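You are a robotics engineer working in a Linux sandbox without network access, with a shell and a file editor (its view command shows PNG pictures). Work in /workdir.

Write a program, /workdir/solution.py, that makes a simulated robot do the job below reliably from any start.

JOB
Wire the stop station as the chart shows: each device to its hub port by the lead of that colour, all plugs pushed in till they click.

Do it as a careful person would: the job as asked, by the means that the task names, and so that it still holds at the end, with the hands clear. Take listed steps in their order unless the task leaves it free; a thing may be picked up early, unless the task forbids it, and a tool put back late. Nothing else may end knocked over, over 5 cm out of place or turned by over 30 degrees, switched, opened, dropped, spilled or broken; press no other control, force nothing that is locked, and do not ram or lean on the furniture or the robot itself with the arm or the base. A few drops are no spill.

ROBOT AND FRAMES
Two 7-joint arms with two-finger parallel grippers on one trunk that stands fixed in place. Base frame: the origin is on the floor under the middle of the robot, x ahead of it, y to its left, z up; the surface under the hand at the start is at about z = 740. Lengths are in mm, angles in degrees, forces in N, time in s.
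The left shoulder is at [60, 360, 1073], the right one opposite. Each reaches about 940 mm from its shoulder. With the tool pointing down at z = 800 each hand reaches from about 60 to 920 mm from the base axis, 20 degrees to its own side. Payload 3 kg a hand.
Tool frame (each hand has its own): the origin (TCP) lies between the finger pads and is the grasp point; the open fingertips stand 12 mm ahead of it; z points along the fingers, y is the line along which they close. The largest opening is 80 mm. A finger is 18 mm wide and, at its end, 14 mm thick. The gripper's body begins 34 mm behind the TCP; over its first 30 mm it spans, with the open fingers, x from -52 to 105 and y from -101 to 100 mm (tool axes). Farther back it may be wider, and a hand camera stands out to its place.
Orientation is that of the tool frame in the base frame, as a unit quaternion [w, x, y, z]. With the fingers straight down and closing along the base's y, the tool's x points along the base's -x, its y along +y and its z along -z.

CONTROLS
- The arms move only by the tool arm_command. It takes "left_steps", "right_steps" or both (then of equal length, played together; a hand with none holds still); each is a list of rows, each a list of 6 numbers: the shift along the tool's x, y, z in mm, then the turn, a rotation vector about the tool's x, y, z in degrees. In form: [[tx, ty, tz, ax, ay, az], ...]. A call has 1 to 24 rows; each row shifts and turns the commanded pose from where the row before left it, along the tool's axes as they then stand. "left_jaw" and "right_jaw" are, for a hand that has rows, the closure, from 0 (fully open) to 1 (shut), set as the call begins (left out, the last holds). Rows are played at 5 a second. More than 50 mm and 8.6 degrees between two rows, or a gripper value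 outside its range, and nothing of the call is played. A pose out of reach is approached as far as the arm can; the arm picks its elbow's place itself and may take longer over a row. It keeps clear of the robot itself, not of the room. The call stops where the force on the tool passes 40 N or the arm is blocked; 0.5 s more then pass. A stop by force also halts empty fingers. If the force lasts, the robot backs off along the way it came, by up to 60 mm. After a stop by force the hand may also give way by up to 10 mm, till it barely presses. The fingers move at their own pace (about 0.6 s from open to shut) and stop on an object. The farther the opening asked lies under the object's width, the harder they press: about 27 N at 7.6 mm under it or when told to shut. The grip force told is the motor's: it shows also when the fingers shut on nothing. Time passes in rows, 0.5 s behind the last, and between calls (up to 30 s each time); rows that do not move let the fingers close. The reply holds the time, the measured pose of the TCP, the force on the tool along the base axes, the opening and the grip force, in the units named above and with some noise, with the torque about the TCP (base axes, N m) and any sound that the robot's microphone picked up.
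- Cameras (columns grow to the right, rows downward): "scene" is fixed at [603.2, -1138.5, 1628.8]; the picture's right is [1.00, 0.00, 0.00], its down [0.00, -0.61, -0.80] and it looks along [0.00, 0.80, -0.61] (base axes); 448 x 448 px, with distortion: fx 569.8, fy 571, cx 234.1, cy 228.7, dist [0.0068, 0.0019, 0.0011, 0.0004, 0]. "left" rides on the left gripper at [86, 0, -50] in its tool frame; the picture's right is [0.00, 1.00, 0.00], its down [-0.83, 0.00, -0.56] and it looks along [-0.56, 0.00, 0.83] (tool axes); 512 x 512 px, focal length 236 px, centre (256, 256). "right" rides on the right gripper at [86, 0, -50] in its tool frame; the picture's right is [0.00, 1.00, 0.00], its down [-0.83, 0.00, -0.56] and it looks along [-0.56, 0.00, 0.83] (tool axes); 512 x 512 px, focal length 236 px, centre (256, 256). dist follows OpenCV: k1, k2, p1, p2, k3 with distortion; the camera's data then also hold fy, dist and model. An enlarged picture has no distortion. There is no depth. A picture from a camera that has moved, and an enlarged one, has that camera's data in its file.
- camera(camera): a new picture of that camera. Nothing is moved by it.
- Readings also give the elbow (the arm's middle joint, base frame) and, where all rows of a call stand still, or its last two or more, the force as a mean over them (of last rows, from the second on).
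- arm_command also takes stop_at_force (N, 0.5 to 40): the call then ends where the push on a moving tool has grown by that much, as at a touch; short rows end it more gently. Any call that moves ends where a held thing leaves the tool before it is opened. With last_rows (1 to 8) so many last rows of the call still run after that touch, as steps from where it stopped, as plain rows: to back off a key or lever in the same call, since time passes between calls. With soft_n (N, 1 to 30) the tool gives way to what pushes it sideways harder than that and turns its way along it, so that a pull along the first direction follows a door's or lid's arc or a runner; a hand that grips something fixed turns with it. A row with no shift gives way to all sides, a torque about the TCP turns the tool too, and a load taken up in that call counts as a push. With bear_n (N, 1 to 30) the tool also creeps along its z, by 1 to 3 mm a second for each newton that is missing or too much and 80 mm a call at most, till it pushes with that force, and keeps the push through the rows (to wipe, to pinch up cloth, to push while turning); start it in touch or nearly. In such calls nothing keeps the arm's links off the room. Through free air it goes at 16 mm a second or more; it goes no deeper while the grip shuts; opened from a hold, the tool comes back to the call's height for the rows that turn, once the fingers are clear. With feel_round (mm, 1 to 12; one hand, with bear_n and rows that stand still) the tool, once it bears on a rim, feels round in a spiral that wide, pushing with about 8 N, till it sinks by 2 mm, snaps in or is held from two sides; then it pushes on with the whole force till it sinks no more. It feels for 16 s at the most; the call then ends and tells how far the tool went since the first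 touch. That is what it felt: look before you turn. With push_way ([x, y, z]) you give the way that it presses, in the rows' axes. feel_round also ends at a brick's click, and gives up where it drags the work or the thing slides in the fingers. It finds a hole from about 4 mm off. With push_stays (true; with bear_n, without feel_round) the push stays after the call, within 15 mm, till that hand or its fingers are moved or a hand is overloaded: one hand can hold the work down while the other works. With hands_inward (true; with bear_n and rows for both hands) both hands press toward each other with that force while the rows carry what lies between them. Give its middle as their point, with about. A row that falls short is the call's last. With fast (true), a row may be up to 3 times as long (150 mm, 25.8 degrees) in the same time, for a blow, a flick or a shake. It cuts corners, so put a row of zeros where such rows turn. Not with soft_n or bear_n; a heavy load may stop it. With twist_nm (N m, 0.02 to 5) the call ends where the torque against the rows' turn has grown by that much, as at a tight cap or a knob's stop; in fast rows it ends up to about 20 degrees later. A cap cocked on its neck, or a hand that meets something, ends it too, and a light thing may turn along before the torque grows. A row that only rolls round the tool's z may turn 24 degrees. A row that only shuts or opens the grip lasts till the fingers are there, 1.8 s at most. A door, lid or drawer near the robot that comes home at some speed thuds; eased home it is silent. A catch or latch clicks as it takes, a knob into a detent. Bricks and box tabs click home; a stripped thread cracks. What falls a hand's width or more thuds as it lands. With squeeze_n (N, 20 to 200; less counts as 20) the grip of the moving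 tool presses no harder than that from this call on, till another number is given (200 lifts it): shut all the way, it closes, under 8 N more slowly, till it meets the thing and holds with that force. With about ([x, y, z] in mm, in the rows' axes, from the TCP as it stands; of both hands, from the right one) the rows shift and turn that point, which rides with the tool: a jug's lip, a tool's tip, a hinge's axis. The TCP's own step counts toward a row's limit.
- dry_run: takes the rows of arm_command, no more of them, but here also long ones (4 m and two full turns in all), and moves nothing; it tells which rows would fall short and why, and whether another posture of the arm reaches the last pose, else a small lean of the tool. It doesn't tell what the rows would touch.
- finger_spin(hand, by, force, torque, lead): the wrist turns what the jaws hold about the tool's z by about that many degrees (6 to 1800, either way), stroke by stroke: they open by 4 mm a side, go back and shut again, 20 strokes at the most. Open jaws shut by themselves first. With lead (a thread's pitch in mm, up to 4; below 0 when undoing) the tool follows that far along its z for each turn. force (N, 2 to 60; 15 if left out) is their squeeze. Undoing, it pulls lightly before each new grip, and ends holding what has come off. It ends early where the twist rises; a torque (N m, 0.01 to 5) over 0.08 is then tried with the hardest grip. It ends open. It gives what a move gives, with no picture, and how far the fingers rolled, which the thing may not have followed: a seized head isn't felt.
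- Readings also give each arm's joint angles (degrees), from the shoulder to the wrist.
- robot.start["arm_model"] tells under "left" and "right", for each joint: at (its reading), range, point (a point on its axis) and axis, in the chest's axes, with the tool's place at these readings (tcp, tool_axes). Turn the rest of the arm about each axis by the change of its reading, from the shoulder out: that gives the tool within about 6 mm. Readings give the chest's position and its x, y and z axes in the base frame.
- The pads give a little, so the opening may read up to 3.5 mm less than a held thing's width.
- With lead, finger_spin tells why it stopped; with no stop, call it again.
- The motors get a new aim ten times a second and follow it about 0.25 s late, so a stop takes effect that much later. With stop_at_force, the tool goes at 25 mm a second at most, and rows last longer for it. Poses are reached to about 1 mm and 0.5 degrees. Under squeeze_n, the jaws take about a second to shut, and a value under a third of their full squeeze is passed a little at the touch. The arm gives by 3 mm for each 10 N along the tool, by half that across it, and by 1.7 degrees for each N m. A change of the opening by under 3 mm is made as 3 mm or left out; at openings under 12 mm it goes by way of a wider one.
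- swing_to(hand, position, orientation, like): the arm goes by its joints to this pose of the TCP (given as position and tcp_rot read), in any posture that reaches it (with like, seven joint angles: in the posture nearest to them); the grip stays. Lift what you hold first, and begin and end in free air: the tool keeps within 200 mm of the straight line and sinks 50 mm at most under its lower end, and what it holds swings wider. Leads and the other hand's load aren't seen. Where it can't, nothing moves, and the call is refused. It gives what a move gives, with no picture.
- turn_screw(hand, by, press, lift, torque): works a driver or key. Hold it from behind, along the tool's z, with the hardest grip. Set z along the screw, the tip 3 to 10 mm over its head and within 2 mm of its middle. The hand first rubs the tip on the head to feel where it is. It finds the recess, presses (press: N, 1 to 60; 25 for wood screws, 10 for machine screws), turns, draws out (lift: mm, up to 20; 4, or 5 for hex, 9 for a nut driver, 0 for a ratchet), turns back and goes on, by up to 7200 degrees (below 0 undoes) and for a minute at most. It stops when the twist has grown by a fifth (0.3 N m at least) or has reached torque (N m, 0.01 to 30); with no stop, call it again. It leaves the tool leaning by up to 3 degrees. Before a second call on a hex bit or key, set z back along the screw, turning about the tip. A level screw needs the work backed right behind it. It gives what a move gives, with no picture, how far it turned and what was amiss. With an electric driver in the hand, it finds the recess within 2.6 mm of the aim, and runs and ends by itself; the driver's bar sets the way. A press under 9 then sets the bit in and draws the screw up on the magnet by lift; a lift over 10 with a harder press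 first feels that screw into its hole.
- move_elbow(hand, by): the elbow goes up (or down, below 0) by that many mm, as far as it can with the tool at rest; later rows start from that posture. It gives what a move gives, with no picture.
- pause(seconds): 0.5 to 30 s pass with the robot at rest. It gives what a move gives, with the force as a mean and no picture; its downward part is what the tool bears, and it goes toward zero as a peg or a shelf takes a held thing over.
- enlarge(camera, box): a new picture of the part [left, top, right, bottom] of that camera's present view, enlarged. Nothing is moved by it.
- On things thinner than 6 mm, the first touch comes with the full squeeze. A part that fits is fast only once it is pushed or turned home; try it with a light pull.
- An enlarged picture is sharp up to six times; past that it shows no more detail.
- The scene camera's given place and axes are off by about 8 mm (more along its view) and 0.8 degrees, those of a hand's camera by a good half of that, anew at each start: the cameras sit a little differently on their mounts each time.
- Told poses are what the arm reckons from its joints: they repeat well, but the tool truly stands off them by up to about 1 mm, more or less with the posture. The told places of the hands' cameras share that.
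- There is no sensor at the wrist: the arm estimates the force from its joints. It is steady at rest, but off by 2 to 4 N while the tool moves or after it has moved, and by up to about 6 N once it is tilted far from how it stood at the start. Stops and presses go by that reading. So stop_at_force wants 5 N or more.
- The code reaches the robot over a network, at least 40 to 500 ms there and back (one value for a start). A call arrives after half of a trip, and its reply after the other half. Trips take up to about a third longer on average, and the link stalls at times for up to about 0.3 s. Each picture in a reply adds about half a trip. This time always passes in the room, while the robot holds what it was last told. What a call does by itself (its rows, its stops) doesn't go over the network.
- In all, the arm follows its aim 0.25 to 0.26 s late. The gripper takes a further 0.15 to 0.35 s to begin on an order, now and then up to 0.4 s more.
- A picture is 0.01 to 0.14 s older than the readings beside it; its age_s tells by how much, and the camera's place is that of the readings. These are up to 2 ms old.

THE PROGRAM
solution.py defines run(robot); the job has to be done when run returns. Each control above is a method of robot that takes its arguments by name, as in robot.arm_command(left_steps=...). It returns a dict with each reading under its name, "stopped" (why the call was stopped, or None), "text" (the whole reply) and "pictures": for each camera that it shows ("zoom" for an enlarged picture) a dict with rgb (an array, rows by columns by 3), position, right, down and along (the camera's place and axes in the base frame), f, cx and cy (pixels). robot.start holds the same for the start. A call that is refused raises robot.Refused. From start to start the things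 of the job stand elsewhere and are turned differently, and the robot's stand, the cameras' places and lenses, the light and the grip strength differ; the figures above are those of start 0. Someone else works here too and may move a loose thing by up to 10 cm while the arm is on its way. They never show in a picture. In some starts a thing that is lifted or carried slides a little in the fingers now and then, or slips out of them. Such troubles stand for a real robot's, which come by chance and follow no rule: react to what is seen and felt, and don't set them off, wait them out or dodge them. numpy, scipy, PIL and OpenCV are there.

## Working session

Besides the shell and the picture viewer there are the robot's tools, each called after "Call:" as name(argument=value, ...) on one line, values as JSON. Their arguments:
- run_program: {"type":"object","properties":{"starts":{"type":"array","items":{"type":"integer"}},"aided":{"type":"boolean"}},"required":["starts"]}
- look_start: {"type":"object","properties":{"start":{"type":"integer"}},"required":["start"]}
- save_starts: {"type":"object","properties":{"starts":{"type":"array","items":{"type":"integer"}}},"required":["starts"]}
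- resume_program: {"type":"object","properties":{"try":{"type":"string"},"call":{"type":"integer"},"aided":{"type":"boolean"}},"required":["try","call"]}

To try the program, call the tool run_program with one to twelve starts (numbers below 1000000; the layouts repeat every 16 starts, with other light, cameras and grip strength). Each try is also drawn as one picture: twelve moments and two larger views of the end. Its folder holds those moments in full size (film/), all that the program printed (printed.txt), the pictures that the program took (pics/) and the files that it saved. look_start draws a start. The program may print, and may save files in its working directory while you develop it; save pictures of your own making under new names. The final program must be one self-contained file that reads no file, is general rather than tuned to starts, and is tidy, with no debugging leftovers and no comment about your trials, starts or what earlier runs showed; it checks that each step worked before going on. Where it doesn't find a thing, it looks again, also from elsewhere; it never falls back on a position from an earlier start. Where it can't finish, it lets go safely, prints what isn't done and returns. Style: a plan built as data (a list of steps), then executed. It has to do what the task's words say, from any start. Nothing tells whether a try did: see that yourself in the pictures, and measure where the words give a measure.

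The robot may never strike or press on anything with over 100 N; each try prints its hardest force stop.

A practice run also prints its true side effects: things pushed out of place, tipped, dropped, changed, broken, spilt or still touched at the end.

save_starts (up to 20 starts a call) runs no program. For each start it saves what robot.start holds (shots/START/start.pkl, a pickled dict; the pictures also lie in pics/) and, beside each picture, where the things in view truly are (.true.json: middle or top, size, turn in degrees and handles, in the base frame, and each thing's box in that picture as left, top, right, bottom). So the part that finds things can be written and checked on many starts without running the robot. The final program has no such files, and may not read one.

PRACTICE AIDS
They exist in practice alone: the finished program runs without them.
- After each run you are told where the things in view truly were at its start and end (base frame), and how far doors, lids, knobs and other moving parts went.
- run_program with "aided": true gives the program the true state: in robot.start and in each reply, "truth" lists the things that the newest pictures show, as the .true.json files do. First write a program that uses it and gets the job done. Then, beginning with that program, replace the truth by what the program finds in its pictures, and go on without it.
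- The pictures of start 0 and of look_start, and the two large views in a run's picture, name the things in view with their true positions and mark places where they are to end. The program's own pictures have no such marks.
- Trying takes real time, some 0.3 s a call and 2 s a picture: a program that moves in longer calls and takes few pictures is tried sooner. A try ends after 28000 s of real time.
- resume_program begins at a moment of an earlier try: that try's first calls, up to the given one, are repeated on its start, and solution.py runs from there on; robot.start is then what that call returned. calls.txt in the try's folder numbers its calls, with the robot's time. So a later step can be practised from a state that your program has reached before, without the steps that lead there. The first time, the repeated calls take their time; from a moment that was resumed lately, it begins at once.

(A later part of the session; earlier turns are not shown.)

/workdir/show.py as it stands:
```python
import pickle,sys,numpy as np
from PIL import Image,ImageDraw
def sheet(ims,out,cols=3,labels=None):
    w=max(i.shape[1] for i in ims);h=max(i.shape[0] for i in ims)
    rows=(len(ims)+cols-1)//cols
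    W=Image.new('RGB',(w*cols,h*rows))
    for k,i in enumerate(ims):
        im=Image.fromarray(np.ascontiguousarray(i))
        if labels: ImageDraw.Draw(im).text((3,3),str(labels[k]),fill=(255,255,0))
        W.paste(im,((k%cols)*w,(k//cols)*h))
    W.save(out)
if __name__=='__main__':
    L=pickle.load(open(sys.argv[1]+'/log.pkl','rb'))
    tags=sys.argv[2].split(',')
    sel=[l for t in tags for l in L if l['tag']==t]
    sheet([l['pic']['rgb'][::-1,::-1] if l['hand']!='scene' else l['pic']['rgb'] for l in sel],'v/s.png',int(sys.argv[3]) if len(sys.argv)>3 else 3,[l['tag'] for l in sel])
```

Call:
run_program(starts=[82,98,80,81,83,84,85,86,87,88,89,90], aided=true)

```text
start 82: the program ran to its end; ended at 709 s after 325 calls; force stops 0; side effects: none; picture: runs/038_start82/film.png
truly, at the start (base frame, mm): yellow lead middle [516.0, 15.0, 747.0]; yellow plug middle [640.0, 13.0, 748.0], turned -103.0 degrees; yellow plug middle [620.0, -42.0, 750.0], turned -104.0 degrees; green lead middle [472.0, 472.0, 743.0]; green plug middle [593.0, 475.0, 747.0], turned -101.0 degrees; green plug middle [583.0, 424.0, 747.0], turned -101.0 degrees; red lead middle [609.0, -75.0, 743.0]; red plug middle [723.0, -116.0, 747.0], turned -125.0 degrees; red plug middle [693.0, -158.0, 747.0], turned -125.0 degrees; blue lead middle [542.0, 40.0, 743.0]; blue plug middle [625.0, 127.0, 747.0], turned -59.0 degrees; blue plug middle [655.0, 83.0, 747.0], turned -55.0 degrees; white lead middle [610.0, 318.0, 743.0]; white plug middle [696.0, 402.0, 747.0], turned -58.0 degrees; white plug middle [724.0, 358.0, 747.0], turned -58.0 degrees
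truly, at the end (base frame, mm): yellow lead middle [623.0, 279.0, 766.0]; yellow plug middle [727.0, 375.0, 785.0], turned -90.0 degrees; yellow plug middle [727.0, 175.0, 785.0], turned 90.0 degrees; green lead middle [625.0, 194.0, 761.0]; green plug middle [727.0, 95.0, 785.0], turned 90.0 degrees; green plug middle [727.0, 300.0, 785.0], turned -90.0 degrees; red lead middle [632.0, 88.0, 781.0]; red plug middle [727.0, -30.0, 785.0], turned 89.0 degrees; red plug middle [726.0, 215.0, 786.0], turned -91.0 degrees; blue lead middle [642.0, 27.0, 772.0]; blue plug middle [726.0, -105.0, 785.0], turned -90.0 degrees; blue plug middle [727.0, 135.0, 785.0], turned 90.0 degrees; white lead middle [632.0, -61.0, 765.0]; white plug middle [726.0, -180.0, 785.0], turned 90.0 degrees; white plug middle [727.0, 55.0, 785.0], turned -92.0 degrees; wiring chart middle [1039.0, 198.0, 873.0], turned -108.0 degrees
All leads are plugged in as the chart shows.

start 98: the program ran to its end; ended at 807 s after 346 calls; force stops 0; side effects: none; picture: runs/038_start98/film.png
truly, at the start (base frame, mm): yellow lead middle [516.0, 15.0, 747.0]; yellow plug middle [640.0, 13.0, 748.0], turned -103.0 degrees; yellow plug middle [620.0, -42.0, 750.0], turned -104.0 degrees; green lead middle [472.0, 472.0, 743.0]; green plug middle [593.0, 475.0, 747.0], turned -101.0 degrees; green plug middle [583.0, 424.0, 747.0], turned -101.0 degrees; red lead middle [609.0, -75.0, 743.0]; red plug middle [723.0, -115.0, 747.0], turned -125.0 degrees; red plug middle [693.0, -158.0, 747.0], turned -125.0 degrees; blue lead middle [542.0, 40.0, 743.0]; blue plug middle [625.0, 127.0, 747.0], turned -59.0 degrees; blue plug middle [655.0, 84.0, 747.0], turned -55.0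 degrees; white lead middle [610.0, 318.0, 743.0]; white plug middle [696.0, 403.0, 747.0], turned -58.0 degrees; white plug middle [724.0, 358.0, 747.0], turned -58.0 degrees
truly, at the end (base frame, mm): yellow lead middle [623.0, 278.0, 765.0]; yellow plug middle [726.0, 375.0, 785.0], turned -89.0 degrees; yellow plug middle [727.0, 175.0, 785.0], turned 90.0 degrees; green lead middle [626.0, 195.0, 760.0]; green plug middle [727.0, 95.0, 785.0], turned 89.0 degrees; green plug middle [727.0, 300.0, 785.0], turned -90.0 degrees; red lead middle [632.0, 88.0, 769.0]; red plug middle [726.0, -30.0, 784.0], turned 88.0 degrees; red plug middle [727.0, 215.0, 785.0], turned -90.0 degrees; blue lead middle [639.0, 28.0, 770.0]; blue plug middle [727.0, -105.0, 785.0], turned -89.0 degrees; blue plug middle [727.0, 135.0, 785.0], turned 90.0 degrees; white lead middle [632.0, -62.0, 764.0]; white plug middle [726.0, -180.0, 786.0], turned 89.0 degrees; white plug middle [727.0, 55.0, 785.0], turned -90.0 degrees; wiring chart middle [1039.0, 198.0, 873.0], turned -108.0 degrees
All leads are plugged in as the chart shows.

start 80: the program ran to its end; ended at 690 s after 374 calls; force stops 0; side effects: none; picture: runs/038_start80/film.png
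truly, at the start (base frame, mm): yellow lead middle [609.0, -226.0, 743.0]; yellow plug middle [724.0, -191.0, 747.0], turned -86.0 degrees; yellow plug middle [728.0, -243.0, 747.0], turned -86.0 degrees; green lead middle [442.0, 309.0, 743.0]; green plug middle [555.0, 351.0, 747.0], turned -82.0 degrees; green plug middle [562.0, 299.0, 747.0], turned -82.0 degrees; red lead middle [630.0, -397.0, 743.0]; red plug middle [748.0, -374.0, 747.0], turned -91.0 degrees; red plug middle [747.0, -426.0, 747.0], turned -91.0 degrees; blue lead middle [528.0, -24.0, 743.0]; blue plug middle [607.0, 67.0, 747.0], turned -54.0 degrees; blue plug middle [638.0, 25.0, 747.0], turned -53.0 degrees; white lead middle [607.0, 101.0, 743.0]; white plug middle [708.0, 100.0, 747.0], turned -79.0 degrees; white plug middle [718.0, 49.0, 747.0], turned -79.0 degrees
truly, at the end (base frame, mm): yellow lead middle [636.0, 158.0, 772.0]; yellow plug middle [727.0, 275.0, 785.0], turned -89.0 degrees; yellow plug middle [727.0, 75.0, 785.0], turned 91.0 degrees; green lead middle [625.0, 106.0, 764.0]; green plug middle [727.0, 200.0, 785.0], turned -90.0 degrees; green plug middle [726.0, -5.0, 785.0], turned 92.0 degrees; red lead middle [633.0, -11.0, 768.0]; red plug middle [726.0, 115.0, 786.0], turned 85.0 degrees; red plug middle [726.0, -130.0, 785.0], turned -90.0 degrees; blue lead middle [631.0, -83.0, 766.0]; blue plug middle [726.0, -205.0, 785.0], turned -91.0 degrees; blue plug middle [726.0, 35.0, 784.0], turned 92.0 degrees; white lead middle [633.0, 106.0, 743.0]; white plug middle [733.0, 94.0, 747.0], turned -83.0 degrees; white plug middle [749.0, 79.0, 747.0], turned -66.0 degrees
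Trouble: no lead lies where it can be taken.
Trouble: no lead lies where it can be taken.
Trouble: the white lead does not lie as it did.
Trouble: no lead lies where it can be taken.
Trouble: no lead lies where it can be taken.
Trouble: the white lead does not lie as it did.
Trouble: no lead lies where it can be taken.
Trouble: no lead lies where it can be taken.
Trouble: the white lead does not lie as it did.
Trouble: no lead lies where it can be taken.
Trouble: no lead lies where it can be taken.
Trouble: the white lead does not lie as it did.
Trouble: no lead lies where it can be taken.
Trouble: no lead lies where it can be taken.
Trouble: no lead lies where it can be taken.
Not done: plugging in the leads. The white lead is not in.

start 81: the program ran to its end; ended at 677 s after 315 calls; force stops 0; side effects: none; picture: runs/038_start81/film.png
truly, at the start (base frame, mm): yellow lead middle [452.0, -189.0, 743.0]; yellow plug middle [544.0, -111.0, 747.0], turned -62.0 degrees; yellow plug middle [569.0, -157.0, 747.0], turned -62.0 degrees; green lead middle [598.0, 397.0, 743.0]; green plug middle [716.0, 373.0, 747.0], turned -114.0 degrees; green plug middle [695.0, 325.0, 747.0], turned -114.0 degrees; red lead middle [576.0, -282.0, 743.0]; red plug middle [688.0, -237.0, 747.0], turned -81.0 degrees; red plug middle [697.0, -289.0, 747.0], turned -81.0 degrees; blue lead middle [510.0, 27.0, 743.0]; blue plug middle [620.0, 77.0, 747.0], turned -78.0 degrees; blue plug middle [630.0, 26.0, 747.0], turned -78.0 degrees; white lead middle [597.0, 246.0, 743.0]; white plug middle [716.0, 265.0, 747.0], turned -93.0 degrees; white plug middle [713.0, 213.0, 747.0], turned -93.0 degrees
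truly, at the end (base frame, mm): yellow lead middle [623.0, 168.0, 769.0]; yellow plug middle [727.0, 275.0, 785.0], turned 89.0 degrees; yellow plug middle [726.0, 75.0, 786.0], turned -91.0 degrees; green lead middle [625.0, 94.0, 763.0]; green plug middle [727.0, -5.0, 785.0], turned 90.0 degrees; green plug middle [727.0, 200.0, 785.0], turned -90.0 degrees; red lead middle [632.0, -11.0, 765.0]; red plug middle [727.0, 115.0, 785.0], turned 88.0 degrees; red plug middle [727.0, -130.0, 785.0], turned -90.0 degrees; blue lead middle [632.0, -90.0, 763.0]; blue plug middle [727.0, 35.0, 785.0], turned 90.0 degrees; blue plug middle [726.0, -205.0, 785.0], turned -90.0 degrees; white lead middle [633.0, -166.0, 764.0]; white plug middle [726.0, -45.0, 786.0], turned 89.0 degrees; white plug middle [726.0, -280.0, 785.0], turned -91.0 degrees; wiring chart middle [1054.0, -118.0, 873.0], turned -81.0 degrees
All leads are plugged in as the chart shows.

start 83: the program ran to its end; ended at 845 s after 340 calls; force stops 0; side effects: none; picture: runs/038_start83/film.png
truly, at the start (base frame, mm): yellow lead middle [568.0, -183.0, 743.0]; yellow plug middle [673.0, -125.0, 747.0], turned -74.0 degrees; yellow plug middle [688.0, -174.0, 747.0], turned -74.0 degrees; green lead middle [475.0, 270.0, 743.0]; green plug middle [595.0, 285.0, 747.0], turned -95.0 degrees; green plug middle [591.0, 233.0, 747.0], turned -95.0 degrees; red lead middle [576.0, -320.0, 743.0]; red plug middle [671.0, -246.0, 747.0], turned -65.0 degrees; red plug middle [693.0, -293.0, 747.0], turned -65.0 degrees; blue lead middle [599.0, -28.0, 743.0]; blue plug middle [708.0, 22.0, 747.0], turned -78.0 degrees; blue plug middle [719.0, -29.0, 747.0], turned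 -78.0 degrees; white lead middle [602.0, 136.0, 743.0]; white plug middle [722.0, 124.0, 747.0], turned -108.0 degrees; white plug middle [706.0, 75.0, 747.0], turned -108.0 degrees
truly, at the end (base frame, mm): yellow lead middle [636.0, 107.0, 768.0]; yellow plug middle [727.0, 25.0, 785.0], turned -91.0 degrees; yellow plug middle [727.0, 225.0, 785.0], turned 90.0 degrees; green lead middle [626.0, 55.0, 761.0]; green plug middle [727.0, 150.0, 785.0], turned -90.0 degrees; green plug middle [727.0, -55.0, 785.0], turned 90.0 degrees; red lead middle [633.0, -54.0, 766.0]; red plug middle [727.0, -180.0, 785.0], turned -90.0 degrees; red plug middle [727.0, 65.0, 785.0], turned 90.0 degrees; blue lead middle [633.0, -133.0, 764.0]; blue plug middle [727.0, -255.0, 785.0], turned -90.0 degrees; blue plug middle [727.0, -15.0, 785.0], turned 90.0 degrees; white lead middle [629.0, -215.0, 780.0]; white plug middle [726.0, -330.0, 785.0], turned 91.0 degrees; white plug middle [727.0, -95.0, 785.0], turned -90.0 degrees
All leads are plugged in as the chart shows.

start 84: the program ran to its end; ended at 788 s after 324 calls; force stops 0; side effects: none; picture: runs/038_start84/film.png
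truly, at the start (base frame, mm): yellow lead middle [501.0, -167.0, 743.0]; yellow plug middle [620.0, -188.0, 747.0], turned -112.0 degrees; yellow plug middle [600.0, -236.0, 747.0], turned -112.0 degrees; green lead middle [566.0, 315.0, 743.0]; green plug middle [650.0, 399.0, 747.0], turned -58.0 degrees; green plug middle [680.0, 358.0, 747.0], turned -58.0 degrees; red lead middle [487.0, -253.0, 743.0]; red plug middle [601.0, -292.0, 747.0], turned -122.0 degrees; red plug middle [574.0, -337.0, 747.0], turned -122.0 degrees; blue lead middle [591.0, -3.0, 743.0]; blue plug middle [711.0, 11.0, 747.0], turned -96.0 degrees; blue plug middle [705.0, -41.0, 747.0], turned -96.0 degrees; white lead middle [516.0, 254.0, 747.0]; white plug middle [625.0, 210.0, 747.0], turned 72.0 degrees; white plug middle [593.0, 172.0, 748.0], turned 37.0 degrees
truly, at the end (base frame, mm): yellow lead middle [623.0, 171.0, 768.0]; yellow plug middle [727.0, 75.0, 785.0], turned 89.0 degrees; yellow plug middle [727.0, 275.0, 785.0], turned -90.0 degrees; green lead middle [624.0, 102.0, 767.0]; green plug middle [727.0, 200.0, 785.0], turned -90.0 degrees; green plug middle [727.0, -5.0, 785.0], turned 92.0 degrees; red lead middle [632.0, -12.0, 766.0]; red plug middle [727.0, 115.0, 785.0], turned 90.0 degrees; red plug middle [726.0, -130.0, 785.0], turned -90.0 degrees; blue lead middle [635.0, -92.0, 760.0]; blue plug middle [727.0, -205.0, 785.0], turned 89.0 degrees; blue plug middle [727.0, 35.0, 785.0], turned -90.0 degrees; white lead middle [640.0, -149.0, 769.0]; white plug middle [727.0, -45.0, 785.0], turned 90.0 degrees; white plug middle [727.0, -280.0, 785.0], turned -90.0 degrees; wiring chart middle [1019.0, 88.0, 873.0], turned -103.0 degrees
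All leads are plugged in as the chart shows.

start 85: the program ran to its end; ended at 722 s after 345 calls; force stops 0; side effects: none; picture: runs/038_start85/film.png
truly, at the start (base frame, mm): yellow lead middle [471.0, -118.0, 743.0]; yellow plug middle [591.0, -127.0, 747.0], turned -107.0 degrees; yellow plug middle [576.0, -177.0, 747.0], turned -107.0 degrees; green lead middle [453.0, 253.0, 743.0]; green plug middle [573.0, 264.0, 747.0], turned -97.0 degrees; green plug middle [567.0, 213.0, 747.0], turned -97.0 degrees; red lead middle [568.0, -248.0, 743.0]; red plug middle [680.0, -291.0, 747.0], turned -123.0 degrees; red plug middle [652.0, -334.0, 747.0], turned -123.0 degrees; blue lead middle [513.0, 33.0, 743.0]; blue plug middle [621.0, -20.0, 747.0], turned -129.0 degrees; blue plug middle [588.0, -60.0, 747.0], turned -129.0 degrees; white lead middle [502.0, 135.0, 743.0]; white plug middle [620.0, 158.0, 747.0], turned -91.0 degrees; white plug middle [619.0, 106.0, 747.0], turned -91.0 degrees
truly, at the end (base frame, mm): yellow lead middle [648.0, 100.0, 770.0]; yellow plug middle [727.0, 225.0, 785.0], turned 91.0 degrees; yellow plug middle [727.0, 25.0, 785.0], turned -90.0 degrees; green lead middle [625.0, 53.0, 765.0]; green plug middle [727.0, 150.0, 785.0], turned -90.0 degrees; green plug middle [726.0, -55.0, 785.0], turned 93.0 degrees; red lead middle [634.0, -53.0, 768.0]; red plug middle [727.0, 65.0, 785.0], turned -89.0 degrees; red plug middle [727.0, -180.0, 785.0], turned 90.0 degrees; blue lead middle [641.0, -142.0, 773.0]; blue plug middle [726.0, -255.0, 785.0], turned 91.0 degrees; blue plug middle [727.0, -15.0, 785.0], turned -90.0 degrees; white lead middle [629.0, -207.0, 767.0]; white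 plug middle [726.0, -96.0, 785.0], turned -89.0 degrees; white plug middle [726.0, -330.0, 785.0], turned 92.0 degrees; wiring chart middle [998.0, -99.0, 873.0], turned -75.0 degrees
All leads are plugged in as the chart shows.

start 86: the program ran to its end; ended at 739 s after 354 calls; force stops 0; side effects: none; picture: runs/038_start86/film.png
truly, at the start (base frame, mm): yellow lead middle [487.0, -214.0, 743.0]; yellow plug middle [605.0, -190.0, 747.0], turned -91.0 degrees; yellow plug middle [604.0, -242.0, 747.0], turned -91.0 degrees; green lead middle [620.0, 398.0, 743.0]; green plug middle [740.0, 379.0, 747.0], turned -111.0 degrees; green plug middle [721.0, 331.0, 747.0], turned -111.0 degrees; red lead middle [596.0, -331.0, 743.0]; red plug middle [714.0, -305.0, 747.0], turned -90.0 degrees; red plug middle [714.0, -357.0, 747.0], turned -90.0 degrees; blue lead middle [601.0, 19.0, 743.0]; blue plug middle [721.0, 16.0, 747.0], turned -104.0 degrees; blue plug middle [709.0, -34.0, 747.0], turned -104.0 degrees; white lead middle [560.0, 181.0, 743.0]; white plug middle [679.0, 166.0, 747.0], turned -110.0 degrees; white plug middle [662.0, 117.0, 747.0], turned -110.0 degrees
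truly, at the end (base frame, mm): yellow lead middle [623.0, 169.0, 765.0]; yellow plug middle [727.0, 275.0, 785.0], turned 90.0 degrees; yellow plug middle [726.0, 75.0, 786.0], turned -91.0 degrees; green lead middle [624.0, 103.0, 766.0]; green plug middle [727.0, 200.0, 785.0], turned -90.0 degrees; green plug middle [726.0, -5.0, 786.0], turned 93.0 degrees; red lead middle [633.0, -7.0, 766.0]; red plug middle [727.0, 115.0, 785.0], turned -90.0 degrees; red plug middle [727.0, -130.0, 785.0], turned 90.0 degrees; blue lead middle [642.0, -75.0, 770.0]; blue plug middle [726.0, -205.0, 785.0], turned 89.0 degrees; blue plug middle [727.0, 35.0, 785.0], turned -91.0 degrees; white lead middle [631.0, -155.0, 763.0]; white plug middle [727.0, -45.0, 785.0], turned -90.0 degrees; white plug middle [726.0, -280.0, 786.0], turned 93.0 degrees; wiring chart middle [1016.0, -31.0, 873.0], turned -73.0 degrees
All leads are plugged in as the chart shows.

start 87: the program ran to its end; ended at 895 s after 380 calls; force stops 0; side effects: none; picture: runs/038_start87/film.png
truly, at the start (base frame, mm): yellow lead middle [490.0, -97.0, 743.0]; yellow plug middle [610.0, -86.0, 747.0], turned -97.0 degrees; yellow plug middle [603.0, -137.0, 747.0], turned -97.0 degrees; green lead middle [502.0, 263.0, 743.0]; green plug middle [601.0, 333.0, 747.0], turned -67.0 degrees; green plug middle [619.0, 286.0, 748.0], turned -65.0 degrees; red lead middle [550.0, -347.0, 743.0]; red plug middle [671.0, -349.0, 747.0], turned -103.0 degrees; red plug middle [659.0, -399.0, 747.0], turned -103.0 degrees; blue lead middle [578.0, 131.0, 743.0]; blue plug middle [695.0, 103.0, 747.0], turned -116.0 degrees; blue plug middle [672.0, 56.0, 747.0], turned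 -116.0 degrees; white lead middle [603.0, 220.0, 744.0]; white plug middle [722.0, 208.0, 747.0], turned -109.0 degrees; white plug middle [707.0, 158.0, 747.0], turned -109.0 degrees
truly, at the end (base frame, mm): yellow lead middle [646.0, 182.0, 777.0]; yellow plug middle [727.0, 275.0, 785.0], turned -90.0 degrees; yellow plug middle [727.0, 75.0, 785.0], turned -91.0 degrees; green lead middle [624.0, 103.0, 765.0]; green plug middle [727.0, 200.0, 785.0], turned -89.0 degrees; green plug middle [727.0, -5.0, 785.0], turned 90.0 degrees; red lead middle [634.0, -12.0, 766.0]; red plug middle [727.0, 115.0, 785.0], turned 88.0 degrees; red plug middle [727.0, -130.0, 785.0], turned -90.0 degrees; blue lead middle [632.0, -88.0, 766.0]; blue plug middle [727.0, -205.0, 785.0], turned 89.0 degrees; blue plug middle [726.0, 34.0, 785.0], turned -89.0 degrees; white lead middle [633.0, -161.0, 766.0]; white plug middle [726.0, -45.0, 785.0], turned 90.0 degrees; white plug middle [726.0, -280.0, 785.0], turned -91.0 degrees
Trouble: the yellow lead was missed.
Trouble: stopped in row 16 (left hand): the force on the tool changed by as much as was asked; the commanded pose now lies on the row's line, as far along as the tool got.
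All leads are plugged in as the chart shows.

start 88: the program ran to its end; ended at 727 s after 337 calls; force stops 0; side effects: none; picture: runs/038_start88/film.png
truly, at the start (base frame, mm): yellow lead middle [467.0, -164.0, 743.0]; yellow plug middle [550.0, -77.0, 747.0], turned -56.0 degrees; yellow plug middle [579.0, -120.0, 747.0], turned -56.0 degrees; green lead middle [449.0, 373.0, 743.0]; green plug middle [559.0, 323.0, 747.0], turned -127.0 degrees; green plug middle [528.0, 282.0, 747.0], turned -127.0 degrees; red lead middle [594.0, -237.0, 743.0]; red plug middle [711.0, -209.0, 747.0], turned -89.0 degrees; red plug middle [712.0, -261.0, 747.0], turned -89.0 degrees; blue lead middle [534.0, 31.0, 743.0]; blue plug middle [614.0, 121.0, 747.0], turned -55.0 degrees; blue plug middle [644.0, 78.0, 747.0], turned -54.0 degrees; white lead middle [495.0, 182.0, 743.0]; white plug middle [604.0, 234.0, 747.0], turned -77.0 degrees; white plug middle [616.0, 183.0, 747.0], turned -77.0 degrees
truly, at the end (base frame, mm): yellow lead middle [623.0, 179.0, 773.0]; yellow plug middle [727.0, 75.0, 785.0], turned -91.0 degrees; yellow plug middle [727.0, 275.0, 785.0], turned 91.0 degrees; green lead middle [625.0, 92.0, 764.0]; green plug middle [726.0, -5.0, 785.0], turned 91.0 degrees; green plug middle [727.0, 200.0, 785.0], turned -90.0 degrees; red lead middle [634.0, -3.0, 765.0]; red plug middle [726.0, 114.0, 785.0], turned -88.0 degrees; red plug middle [727.0, -130.0, 785.0], turned 90.0 degrees; blue lead middle [632.0, -88.0, 764.0]; blue plug middle [727.0, 35.0, 785.0], turned 89.0 degrees; blue plug middle [726.0, -205.0, 785.0], turned -90.0 degrees; white lead middle [654.0, -148.0, 773.0]; white plug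 middle [726.0, -46.0, 785.0], turned -88.0 degrees; white plug middle [726.0, -280.0, 785.0], turned 89.0 degrees
Trouble: the white lead does not lie as it did.
All leads are plugged in as the chart shows.

start 89: the program ran to its end; ended at 1375 s after 553 calls; force stops 0; side effects: none; picture: runs/038_start89/film.png
truly, at the start (base frame, mm): yellow lead middle [622.0, -119.0, 743.0]; yellow plug middle [729.0, -62.0, 747.0], turned -74.0 degrees; yellow plug middle [743.0, -112.0, 747.0], turned -74.0 degrees; green lead middle [474.0, 316.0, 743.0]; green plug middle [578.0, 378.0, 747.0], turned -72.0 degrees; green plug middle [594.0, 328.0, 747.0], turned -72.0 degrees; red lead middle [628.0, -366.0, 743.0]; red plug middle [715.0, -282.0, 747.0], turned -58.0 degrees; red plug middle [742.0, -326.0, 747.0], turned -58.0 degrees; blue lead middle [545.0, 102.0, 743.0]; blue plug middle [654.0, 153.0, 747.0], turned -78.0 degrees; blue plug middle [665.0, 103.0, 747.0], turned -78.0 degrees; white lead middle [552.0, 210.0, 743.0]; white plug middle [668.0, 243.0, 747.0], turned -86.0 degrees; white plug middle [671.0, 192.0, 747.0], turned -86.0 degrees
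truly, at the end (base frame, mm): yellow lead middle [672.0, 222.0, 765.0]; yellow plug middle [777.0, 325.0, 785.0], turned 92.0 degrees; yellow plug middle [777.0, 125.0, 785.0], turned -90.0 degrees; green lead middle [673.0, 151.0, 767.0]; green plug middle [777.0, 250.0, 785.0], turned -90.0 degrees; green plug middle [777.0, 45.0, 785.0], turned 89.0 degrees; red lead middle [684.0, 46.0, 784.0]; red plug middle [777.0, -80.0, 785.0], turned -90.0 degrees; red plug middle [777.0, 165.0, 785.0], turned 91.0 degrees; blue lead middle [682.0, -41.0, 764.0]; blue plug middle [777.0, 85.0, 785.0], turned 91.0 degrees; blue plug middle [777.0, -155.0, 785.0], turned -90.0 degrees; white lead middle [740.0, -111.0, 771.0]; white plug middle [776.0, -230.0, 785.0], turned -89.0 degrees; white plug middle [777.0, 5.0, 785.0], turned -90.0 degrees; wiring chart middle [1080.0, 114.0, 873.0], turned -109.0 degrees
Trouble: a white plug sits badly in the fingers.
Trouble: the hanging white plug is not seen at rest.
Trouble: the hanging white plug is not seen at rest.
Trouble: stopped in row 17 (left hand): the force on the tool changed by as much as was asked; the commanded pose now lies on the row's line, as far along as the tool got.
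All leads are plugged in as the chart shows.

start 90: the program ran to its end; ended at 722 s after 346 calls; force stops 0; side effects: none; picture: runs/038_start90/film.png
truly, at the start (base frame, mm): yellow lead middle [417.0, -81.0, 743.0]; yellow plug middle [536.0, -101.0, 747.0], turned -112.0 degrees; yellow plug middle [516.0, -149.0, 747.0], turned -112.0 degrees; green lead middle [571.0, 263.0, 743.0]; green plug middle [654.0, 352.0, 747.0], turned -55.0 degrees; green plug middle [683.0, 309.0, 747.0], turned -55.0 degrees; red lead middle [626.0, -447.0, 743.0]; red plug middle [734.0, -393.0, 747.0], turned -76.0 degrees; red plug middle [746.0, -443.0, 747.0], turned -76.0 degrees; blue lead middle [567.0, 44.0, 743.0]; blue plug middle [673.0, 89.0, 747.0], turned -70.0 degrees; blue plug middle [691.0, 40.0, 747.0], turned -70.0 degrees; white lead middle [406.0, 101.0, 742.0]; white plug middle [526.0, 94.0, 747.0], turned -106.0 degrees; white plug middle [512.0, 44.0, 747.0], turned -106.0 degrees
truly, at the end (base frame, mm): yellow lead middle [623.0, 129.0, 766.0]; yellow plug middle [727.0, 225.0, 785.0], turned -90.0 degrees; yellow plug middle [727.0, 25.0, 785.0], turned 90.0 degrees; green lead middle [623.0, 51.0, 766.0]; green plug middle [727.0, 150.0, 785.0], turned -90.0 degrees; green plug middle [727.0, -55.0, 785.0], turned 90.0 degrees; red lead middle [633.0, -62.0, 764.0]; red plug middle [726.0, 65.0, 785.0], turned 88.0 degrees; red plug middle [727.0, -180.0, 785.0], turned -90.0 degrees; blue lead middle [634.0, -133.0, 764.0]; blue plug middle [727.0, -15.0, 785.0], turned 90.0 degrees; blue plug middle [727.0, -255.0, 785.0], turned -90.0 degrees; white lead middle [650.0, -206.0, 772.0]; white plug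 middle [727.0, -95.0, 785.0], turned 90.0 degrees; white plug middle [727.0, -330.0, 785.0], turned -90.0 degrees
All leads are plugged in as the chart shows.
```

```bash
cd /workdir && python3 sm.py 038 && grep -n -A12 'choose_lead' runs/038_start80/trace.txt | grep -v '^--' | cut -c1-190 | head -120
```

```text
start80 (0) Not done: plugging in the leads. The white lead is not in. 
    30:blue-Tr(0.0) * * 86:red-Tr(1.3) * * 143:green-Tl(0.0) * * 200:yellow-Cr(70) * * 
    !274 choose_lead no lead lies where it can be taken 
    
    !279 choose_lead no lead lies where it can be taken 
    282:white-Tl(3.4) 
    !287 take_lead the white lead does not lie as it did 
    
    !297 choose_lead no lead lies where it can be taken 
    
    !303 choose_lead no lead lies where it can be taken 
    306:white-Cl(-40) 
    !310 take_lead the white lead does not lie as it did 
    
    !319 choose_lead no lead lies where it can be taken 
    
    !324 choose_lead no lead lies where it can be taken 
    327:white-Tl(2.9) 
    !332 take_lead the white lead does not lie as it did 
    
    !342 choose_lead no lead lies where it can be taken 
    
    !348 choose_lead no lead lies where it can be taken 
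    351:white-Cl(-30) 
    !355 take_lead the white lead does not lie as it did 
    
    !364 choose_lead no lead lies where it can be taken 
    
    !369 choose_lead no lead lies where it can be taken 
    
    !374 choose_lead no lead lies where it can be taken 
   
start81 (1) OK 
    30:blue-Tr(0.1) * * 81:green-Tl(0.1) * * 132:red-Tr(1.3) * * 187:yellow-Tr(0.1) * * 241:white-Cl(80) * *
start82 (2) OK 
    30:green-Tl(0.1) * * 82:yellow-Tl(0.8) * * 131:red-Tl(1.3) * * 186:blue-Cr(40) * * 259:white-Cl(110) * *
start83 (3) OK 
    30:blue-Tr(0.1) * * 80:white-Tl(0.9) * * 136:green-Tl(0.0) * * 196:red-Cr(60) * * 270:yellow-Cr(90) * *
start84 (4) OK 
    30:blue-Tl(0.1) * * 88:red-Tr(0.5) * * 145:yellow-Tl(0.1) * * 201:white-Cl(140) * * 271:green-Tl(0.2) * *
start85 (5) OK 
    30:blue-Tl(0.0) * * 80:green-Tl(0.0) * * 140:white-Tl(0.1) * * 194:yellow-Cl(30) * * 265:red-Cr(40) * *
start86 (6) OK 
    30:white-Tl(0.0) * * 89:yellow-Tr(2.3) * * 149:green-Tl(0.5) * * 209:red-Cr(60) * * 284:blue-Cl(130) * *
start87 (7) OK 
    30:blue-Tl(0.0) * * 84:red-Tr(0.0) * * 136:green-Tl(0.1) * * 187:white-Cl(110) * * 258:yellow-Cl(30) 
    !311 catch_plug the yellow lead was missed 
    
    !335 carry_to_rail stopped in row 16 (left hand): the force on the tool changed by as much as was asked; the commanded pose
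    * *
start88 (8) OK 
    30:blue-Tr(0.0) * * 80:green-Tl(0.1) * * 131:yellow-Tr(0.0) * * 187:red-Cr(60) * * 259:white-Tr(3.3) 
    !263 take_lead the white lead does not lie as it did 
    269:white-Cr(50) * *
start89 (9) OK 
    30:yellow-Tr(0.0) * * 87:blue-Tr(0.1) * * 145:green-Tl(0.1) * * 208:red-Tr(0.1) * * 260:white-Cl(80) 
    !324 plug_into_device a white plug sits badly in the fingers 
    
    !371 catch_plug the hanging white plug is not seen at rest 
    
    !416 catch_plug the hanging white plug is not seen at rest 
    
    !470 carry_to_rail stopped in row 17 (left hand): the force on the tool changed by as much as was asked; the commanded pose
    [thud 473] 486:white-Cl(30) * *
start90 (10) OK 
    30:red-Tr(1.2) * * 92:yellow-Tl(0.1) * * 145:green-Tl(0.2) * * 199:white-Cl(30) * * 276:blue-Cl(110) * *
start98 (2) OK 
    30:green-Tl(0.1) * * 82:yellow-Tl(0.8) * * 131:red-Tl(1.2) * * 207:blue-Cr(40) * * 278:white-Cl(110) * *
48:  # choose_lead
49-28 t 36.8 l [503.9, 238.8, 1040.3] F [-1.0, 0.1, 0.0] w 79.9   
50-28 t 36.8 r [503.7, -202.1, 1040.1] F [1.8, 0.1, -0.8] w 79.9   
51-29 camera left
52-30 camera right
53-  #  yellow 2.3 cord right 3.3 tail 30 at [ 663. -248.] 5 plug(723,-244,4 deg,0.83)
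54-  #  green 7.8 take left 0.0 tail 0 at [545. 350.] 8 plug(554,351,8 deg,0.95)
55-  #  red 6.0 take right 1.3 tail 0 at [ 734. -427.] 7 plug(743,-426,0 deg,0.85)
56-  #  blue 4.1 take right 0.0 tail 0 at [598.  61.] 37 plug(606,66,37 deg,0.93)
57-  #  white 7.0 take right 0.4 tail 0 at [698.  99.] 10 plug(707,101,10 deg,0.93)
58-  #  WAY blue take right 0.0 tail 0 at [598.  61.] 37 plug(606,66,37 deg,0.93) 
59-      yellow ['plug(721,-192,4 deg,0.89)44', 'plug(723,-244,4 deg,0.83)44'] buried 0
60-      green ['plug(561,300,8 deg,0.95)44', 'plug(554,351,8 deg,0.95)44'] buried 0
145:  # choose_lead
146-82 t 156.4 l [504.2, 237.5, 1039.8] F [1.4, 0.6, -0.1] w 79.9   
147-82 t 156.4 r [504.3, -203.1, 1039.3] F [1.4, -0.2, -2.0] w 79.9   
148-83 camera left
149-84 camera right
150-85 t 158.1 l [504.3, 237.5, 1039.8] F [0.6, -0.3, 1.2] w 79.9   
151-86 t 159.3 r [504.3, -202.2, 1039.9] F [0.5, -0.7, -0.3] w 79.9   
152-  #  yellow 13.4 cord right 3.7 tail 70 at [ 622. -253.] 8 plug(722,-244,4 deg,0.83)
153-  #  green 7.7 take left 0.0 tail 0 at [545. 350.] 7 plug(554,351,7 deg,0.95)
154-  #  red 5.6 take right 1.3 tail 0 at [ 734. -427.] 7 plug(743,-426,0 deg,0.85)
155-  #  white 4.1 cord left 4.2 tail 110 at [583. 137.] -28 plug(709,99,12 deg,0.91)
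156-  #  WAY red take right 1.3 tail 0 at [ 734. -427.] 7 plug(743,-426,0 deg,0.85) 
157-      yellow ['plug(721,-191,4 deg,0.85)44', 'plug(722,-244,4 deg,0.83)44'] buried 3
245:  # choose_lead
246-140 t 286.1 l [503.5, 237.6, 1039.5] F [0.2, 1.0, 0.6] w 79.9   
247-140 t 286.1 r [504.5, -200.9, 1039.6] F [0.0, -1.9, -2.1] w 79.9   
248-141 camera left
249-142 camera right
250-143 t 288.1 r [504.9, -200.6, 1039.5] F [1.1, -0.7, -1.2] w 79.9   
251-  #  yellow 17.4 cord right 3.7 tail 70 at [ 623. -254.] 9 plug(722,-243,3 deg,0.82)
252-  #  green 7.4 take left 0.0 tail 0 at [545. 350.] 8 plug(554,351,8 deg,0.95)
253-  #  white 18.2 cord left 4.2 tail 110 at [579. 139.] -30 plug(707,101,10 deg,0.91)
254-  #  WAY green take left 0.0 tail 0 at [545. 350.] 8 plug(554,351,8 deg,0.95) 
255-      yellow ['plug(721,-191,3 deg,0.86)44', 'plug(722,-243,3 deg,0.82)44'] buried 4
256-      green ['plug(561,299,9 deg,0.95)44', 'plug(554,351,8 deg,0.95)44'] buried 0
257-      white ['plug(707,101,10 deg,0.91)44', 'plug(716,49,5 deg,0.76)44'] buried 7
342:  # choose_lead
343-197 t 408.6 l [504.3, 238.2, 1039.7] F [0.0, 2.0, -0.6] w 79.9   
344-197 t 408.6 r [505.1, -203.1, 1040.5] F [1.4, -0.2, -1.4] w 79.6   
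345-198 camera left
346-199 camera right
347-200 t 412.0 l [504.7, 238.7, 1038.9] F [-1.2, 1.4, -0.6] w 79.9   
348-  #  yellow 24.1 cord right 3.7 tail 70 at [ 623. -254.] 8 plug(722,-244,4 deg,0.83)
349-  #  white 26.2 cord left 7.2 tail 110 at [593. 104.] -4 plug(731,97,11 deg,0.62)
350-  #  WAY yellow cord right 3.7 tail 70 at [ 623. -254.] 8 plug(722,-244,4 deg,0.83) 
351-      yellow ['plug(721,-191,4 deg,0.85)44', 'plug(722,-244,4 deg,0.83)44'] buried 4
352-      white ['plug(731,97,11 deg,0.62)44'] buried 7
353-  # take_lead
354-201 t 415.6 l [484.3, 420.1, 1000.3] F [0.1, 0.5, 0.8] w 79.9   
457:  # choose_lead
458-269 t 579.9 l [504.1, 238.3, 1039.6] F [1.2, 0.8, 0.2] w 79.6   
459-269 t 579.9 r [503.9, -201.9, 1040.6] F [1.4, 0.4, -2.1] w 79.9   
460-270 camera left
461-271 camera right
462-272 t 582.4 r [503.2, -202.3, 1040.8] F [1.3, -0.2, -0.4] w 79.9   
463-  #  white 1.9 None
464-273 camera left
465-274 camera right
466:  # TROUBLE choose_lead no lead lies where it can be taken 
467-  # keep_one_hold
468-  # pull_out
469-  # start_afresh
470-  # clear_hands
471:  # choose_lead
472-275 t 585.3 l [543.3, 177.6, 1019.8] F [-0.4, 1.4, -1.0] w 79.6   
473-275 t 585.3 r [544.4, -261.1, 1019.9] F [0.4, -0.7, -1.0] w 79.9   
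474-276 camera left
475-277 camera right
476-  #  white 23.6 None
477-278 camera left
478-279 camera right
479:  # TROUBLE choose_lead no lead lies where it can be taken 
480-  # keep_one_hold
481-  # pull_out
482-  # start_afresh
483-  # clear_hands
484:  # choose_lead
485-280 t 588.9 l [524.1, 287.7, 990.3] F [-0.9, 2.2, 0.9] w 79.6   
486-280 t 588.9 r [524.5, -155.2, 989.9] F [2.7, 0.4, -1.3] w 79.9   
487-281 camera left
488-282 camera right
489-  #  white 0.0 take left 3.4 tail 0 at [684. 703.] 177 plug(675,703,170 deg,0.71)
490-  #  WAY white take left 3.4 tail 0 at [684. 703.] 177 plug(675,703,170 deg,0.71) 
491-      white ['plug(675,703,170 deg,0.71)15'] buried 0
492-  # take_lead
493-283 t 596.1 l [651.7, 617.2, 901.2] F [0.3, 0.9, 0.2] w 29.5   
494-283 t 596.1 r [492.0, -367.5, 998.3] F [1.7, -0.6, -2.2] w 79.9   
495-284 t 598.6 l [682.1, 695.5, 835.0] F [0.0, 1.0, 0.7] w 29.5   
496-284 t 598.6 r [483.9, -418.6, 1000.2] F [1.3, 1.4, -0.5] w 79.9   
510:  # choose_lead
511-292 t 609.8 l [539.3, 327.2, 1019.6] F [-0.1, 0.7, -0.7] w 79.9   
512-292 t 609.8 r [500.8, -245.9, 1032.0] F [-0.5, -1.8, -2.1] w 79.9   
513-293 t 612.0 l [504.3, 237.9, 1038.8] F [0.0, 0.6, 0.6] w 79.9   
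514-293 t 612.0 r [504.2, -202.7, 1040.5] F [2.4, 0.1, -0.4] w 79.9   
515-294 camera left
516-295 camera right
517-  #  white 1.9 None
518-296 camera left
519-297 camera right
520:  # TROUBLE choose_lead no lead lies where it can be taken 
521-  # keep_one_hold
522-  # pull_out
523-  # start_afresh
524-  # clear_hands
525:  # choose_lead
526-298 t 614.3 l [543.7, 177.3, 1021.1] F [-2.0, 0.3, 0.6] w 79.9   
527-298 t 614.3 r [543.7, -261.6, 1019.3] F [0.4, 1.2, 0.0] w 79.9   
528-299 camera left
529-300 camera right
530-301 t 616.0 l [543.8, 177.1, 1021.4] F [0.2, 0.6, 0.8] w 79.9   
531-  #  white 23.9 None
532-302 camera left
533-303 camera right
534:  # TROUBLE choose_lead no lead lies where it can be taken 
535-  # keep_one_hold
536-  # pull_out
537-  # start_afresh
```

View /workdir/runs/038_start80/film.png

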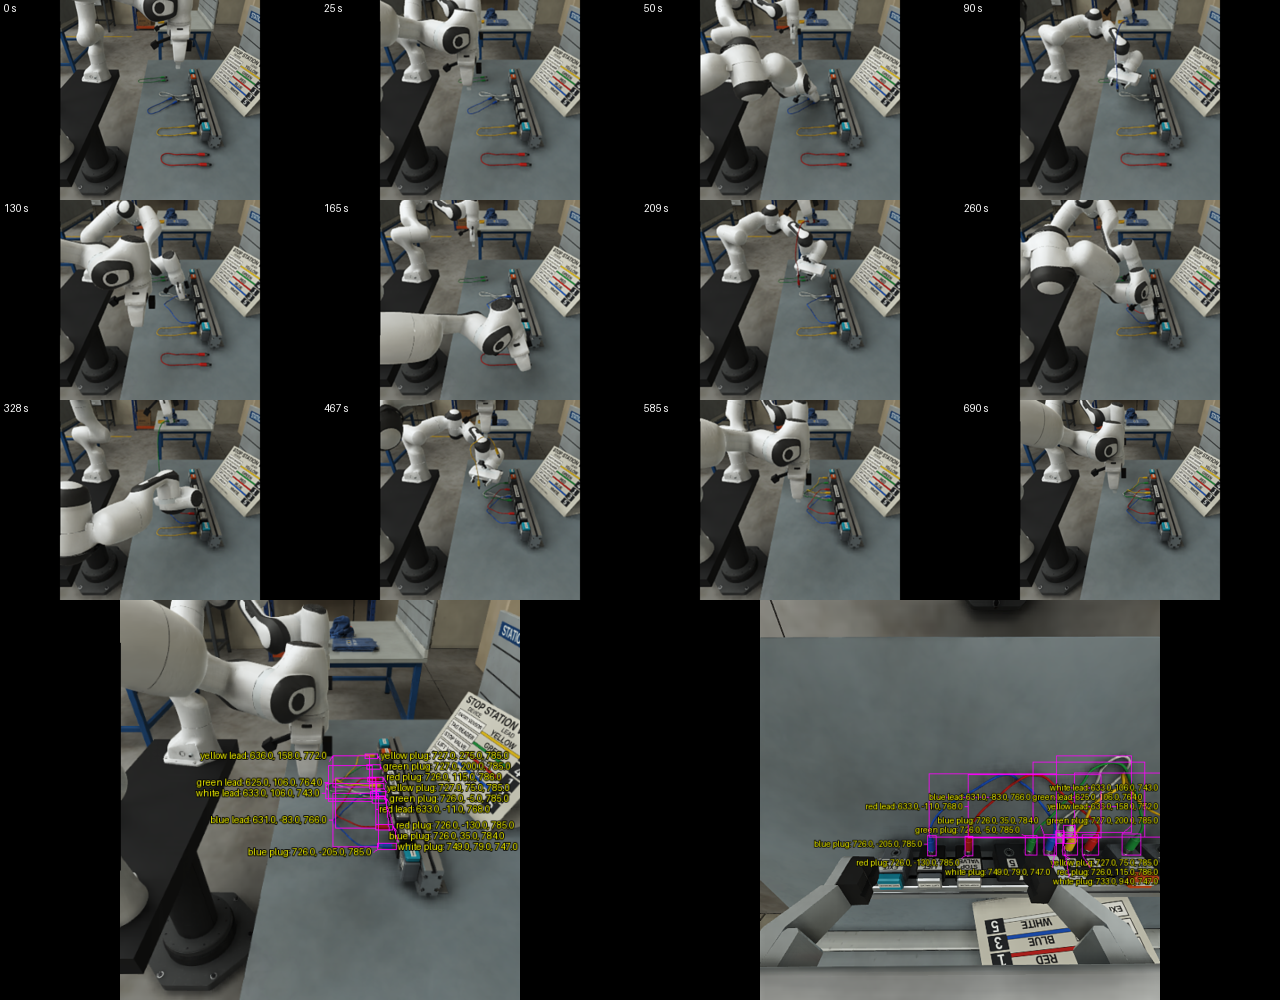

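```bash
cd /workdir && cat sh.py && python3 sh.py c=3 038.80:141,270,271,281,285,304
```

```text
import pickle,sys,numpy as np
from show import sheet
ims=[];labs=[]
cols=4
for a in sys.argv[1:]:
    if a.startswith('c='): cols=int(a[2:]); continue
    run,ns=a.split(':')
    L=pickle.load(open('runs/%s_start%s/log.pkl'%tuple(run.split('.')),'rb'))
    for n in ns.split(','):
        sel=[l for l in L if str(l['n'])==n] if n.isdigit() else ([L[int(n)]] if n[0]=='-' else [l for l in L if n in l['tag']])
        for l in sel:
            ims.append(l['pic']['rgb'][::-1,::-1] if l['hand']!='scene' else l['pic']['rgb']); labs.append(run+' '+l['tag']+' '+l['hand'])
sheet(ims,'v/s.png',cols,labs)
```

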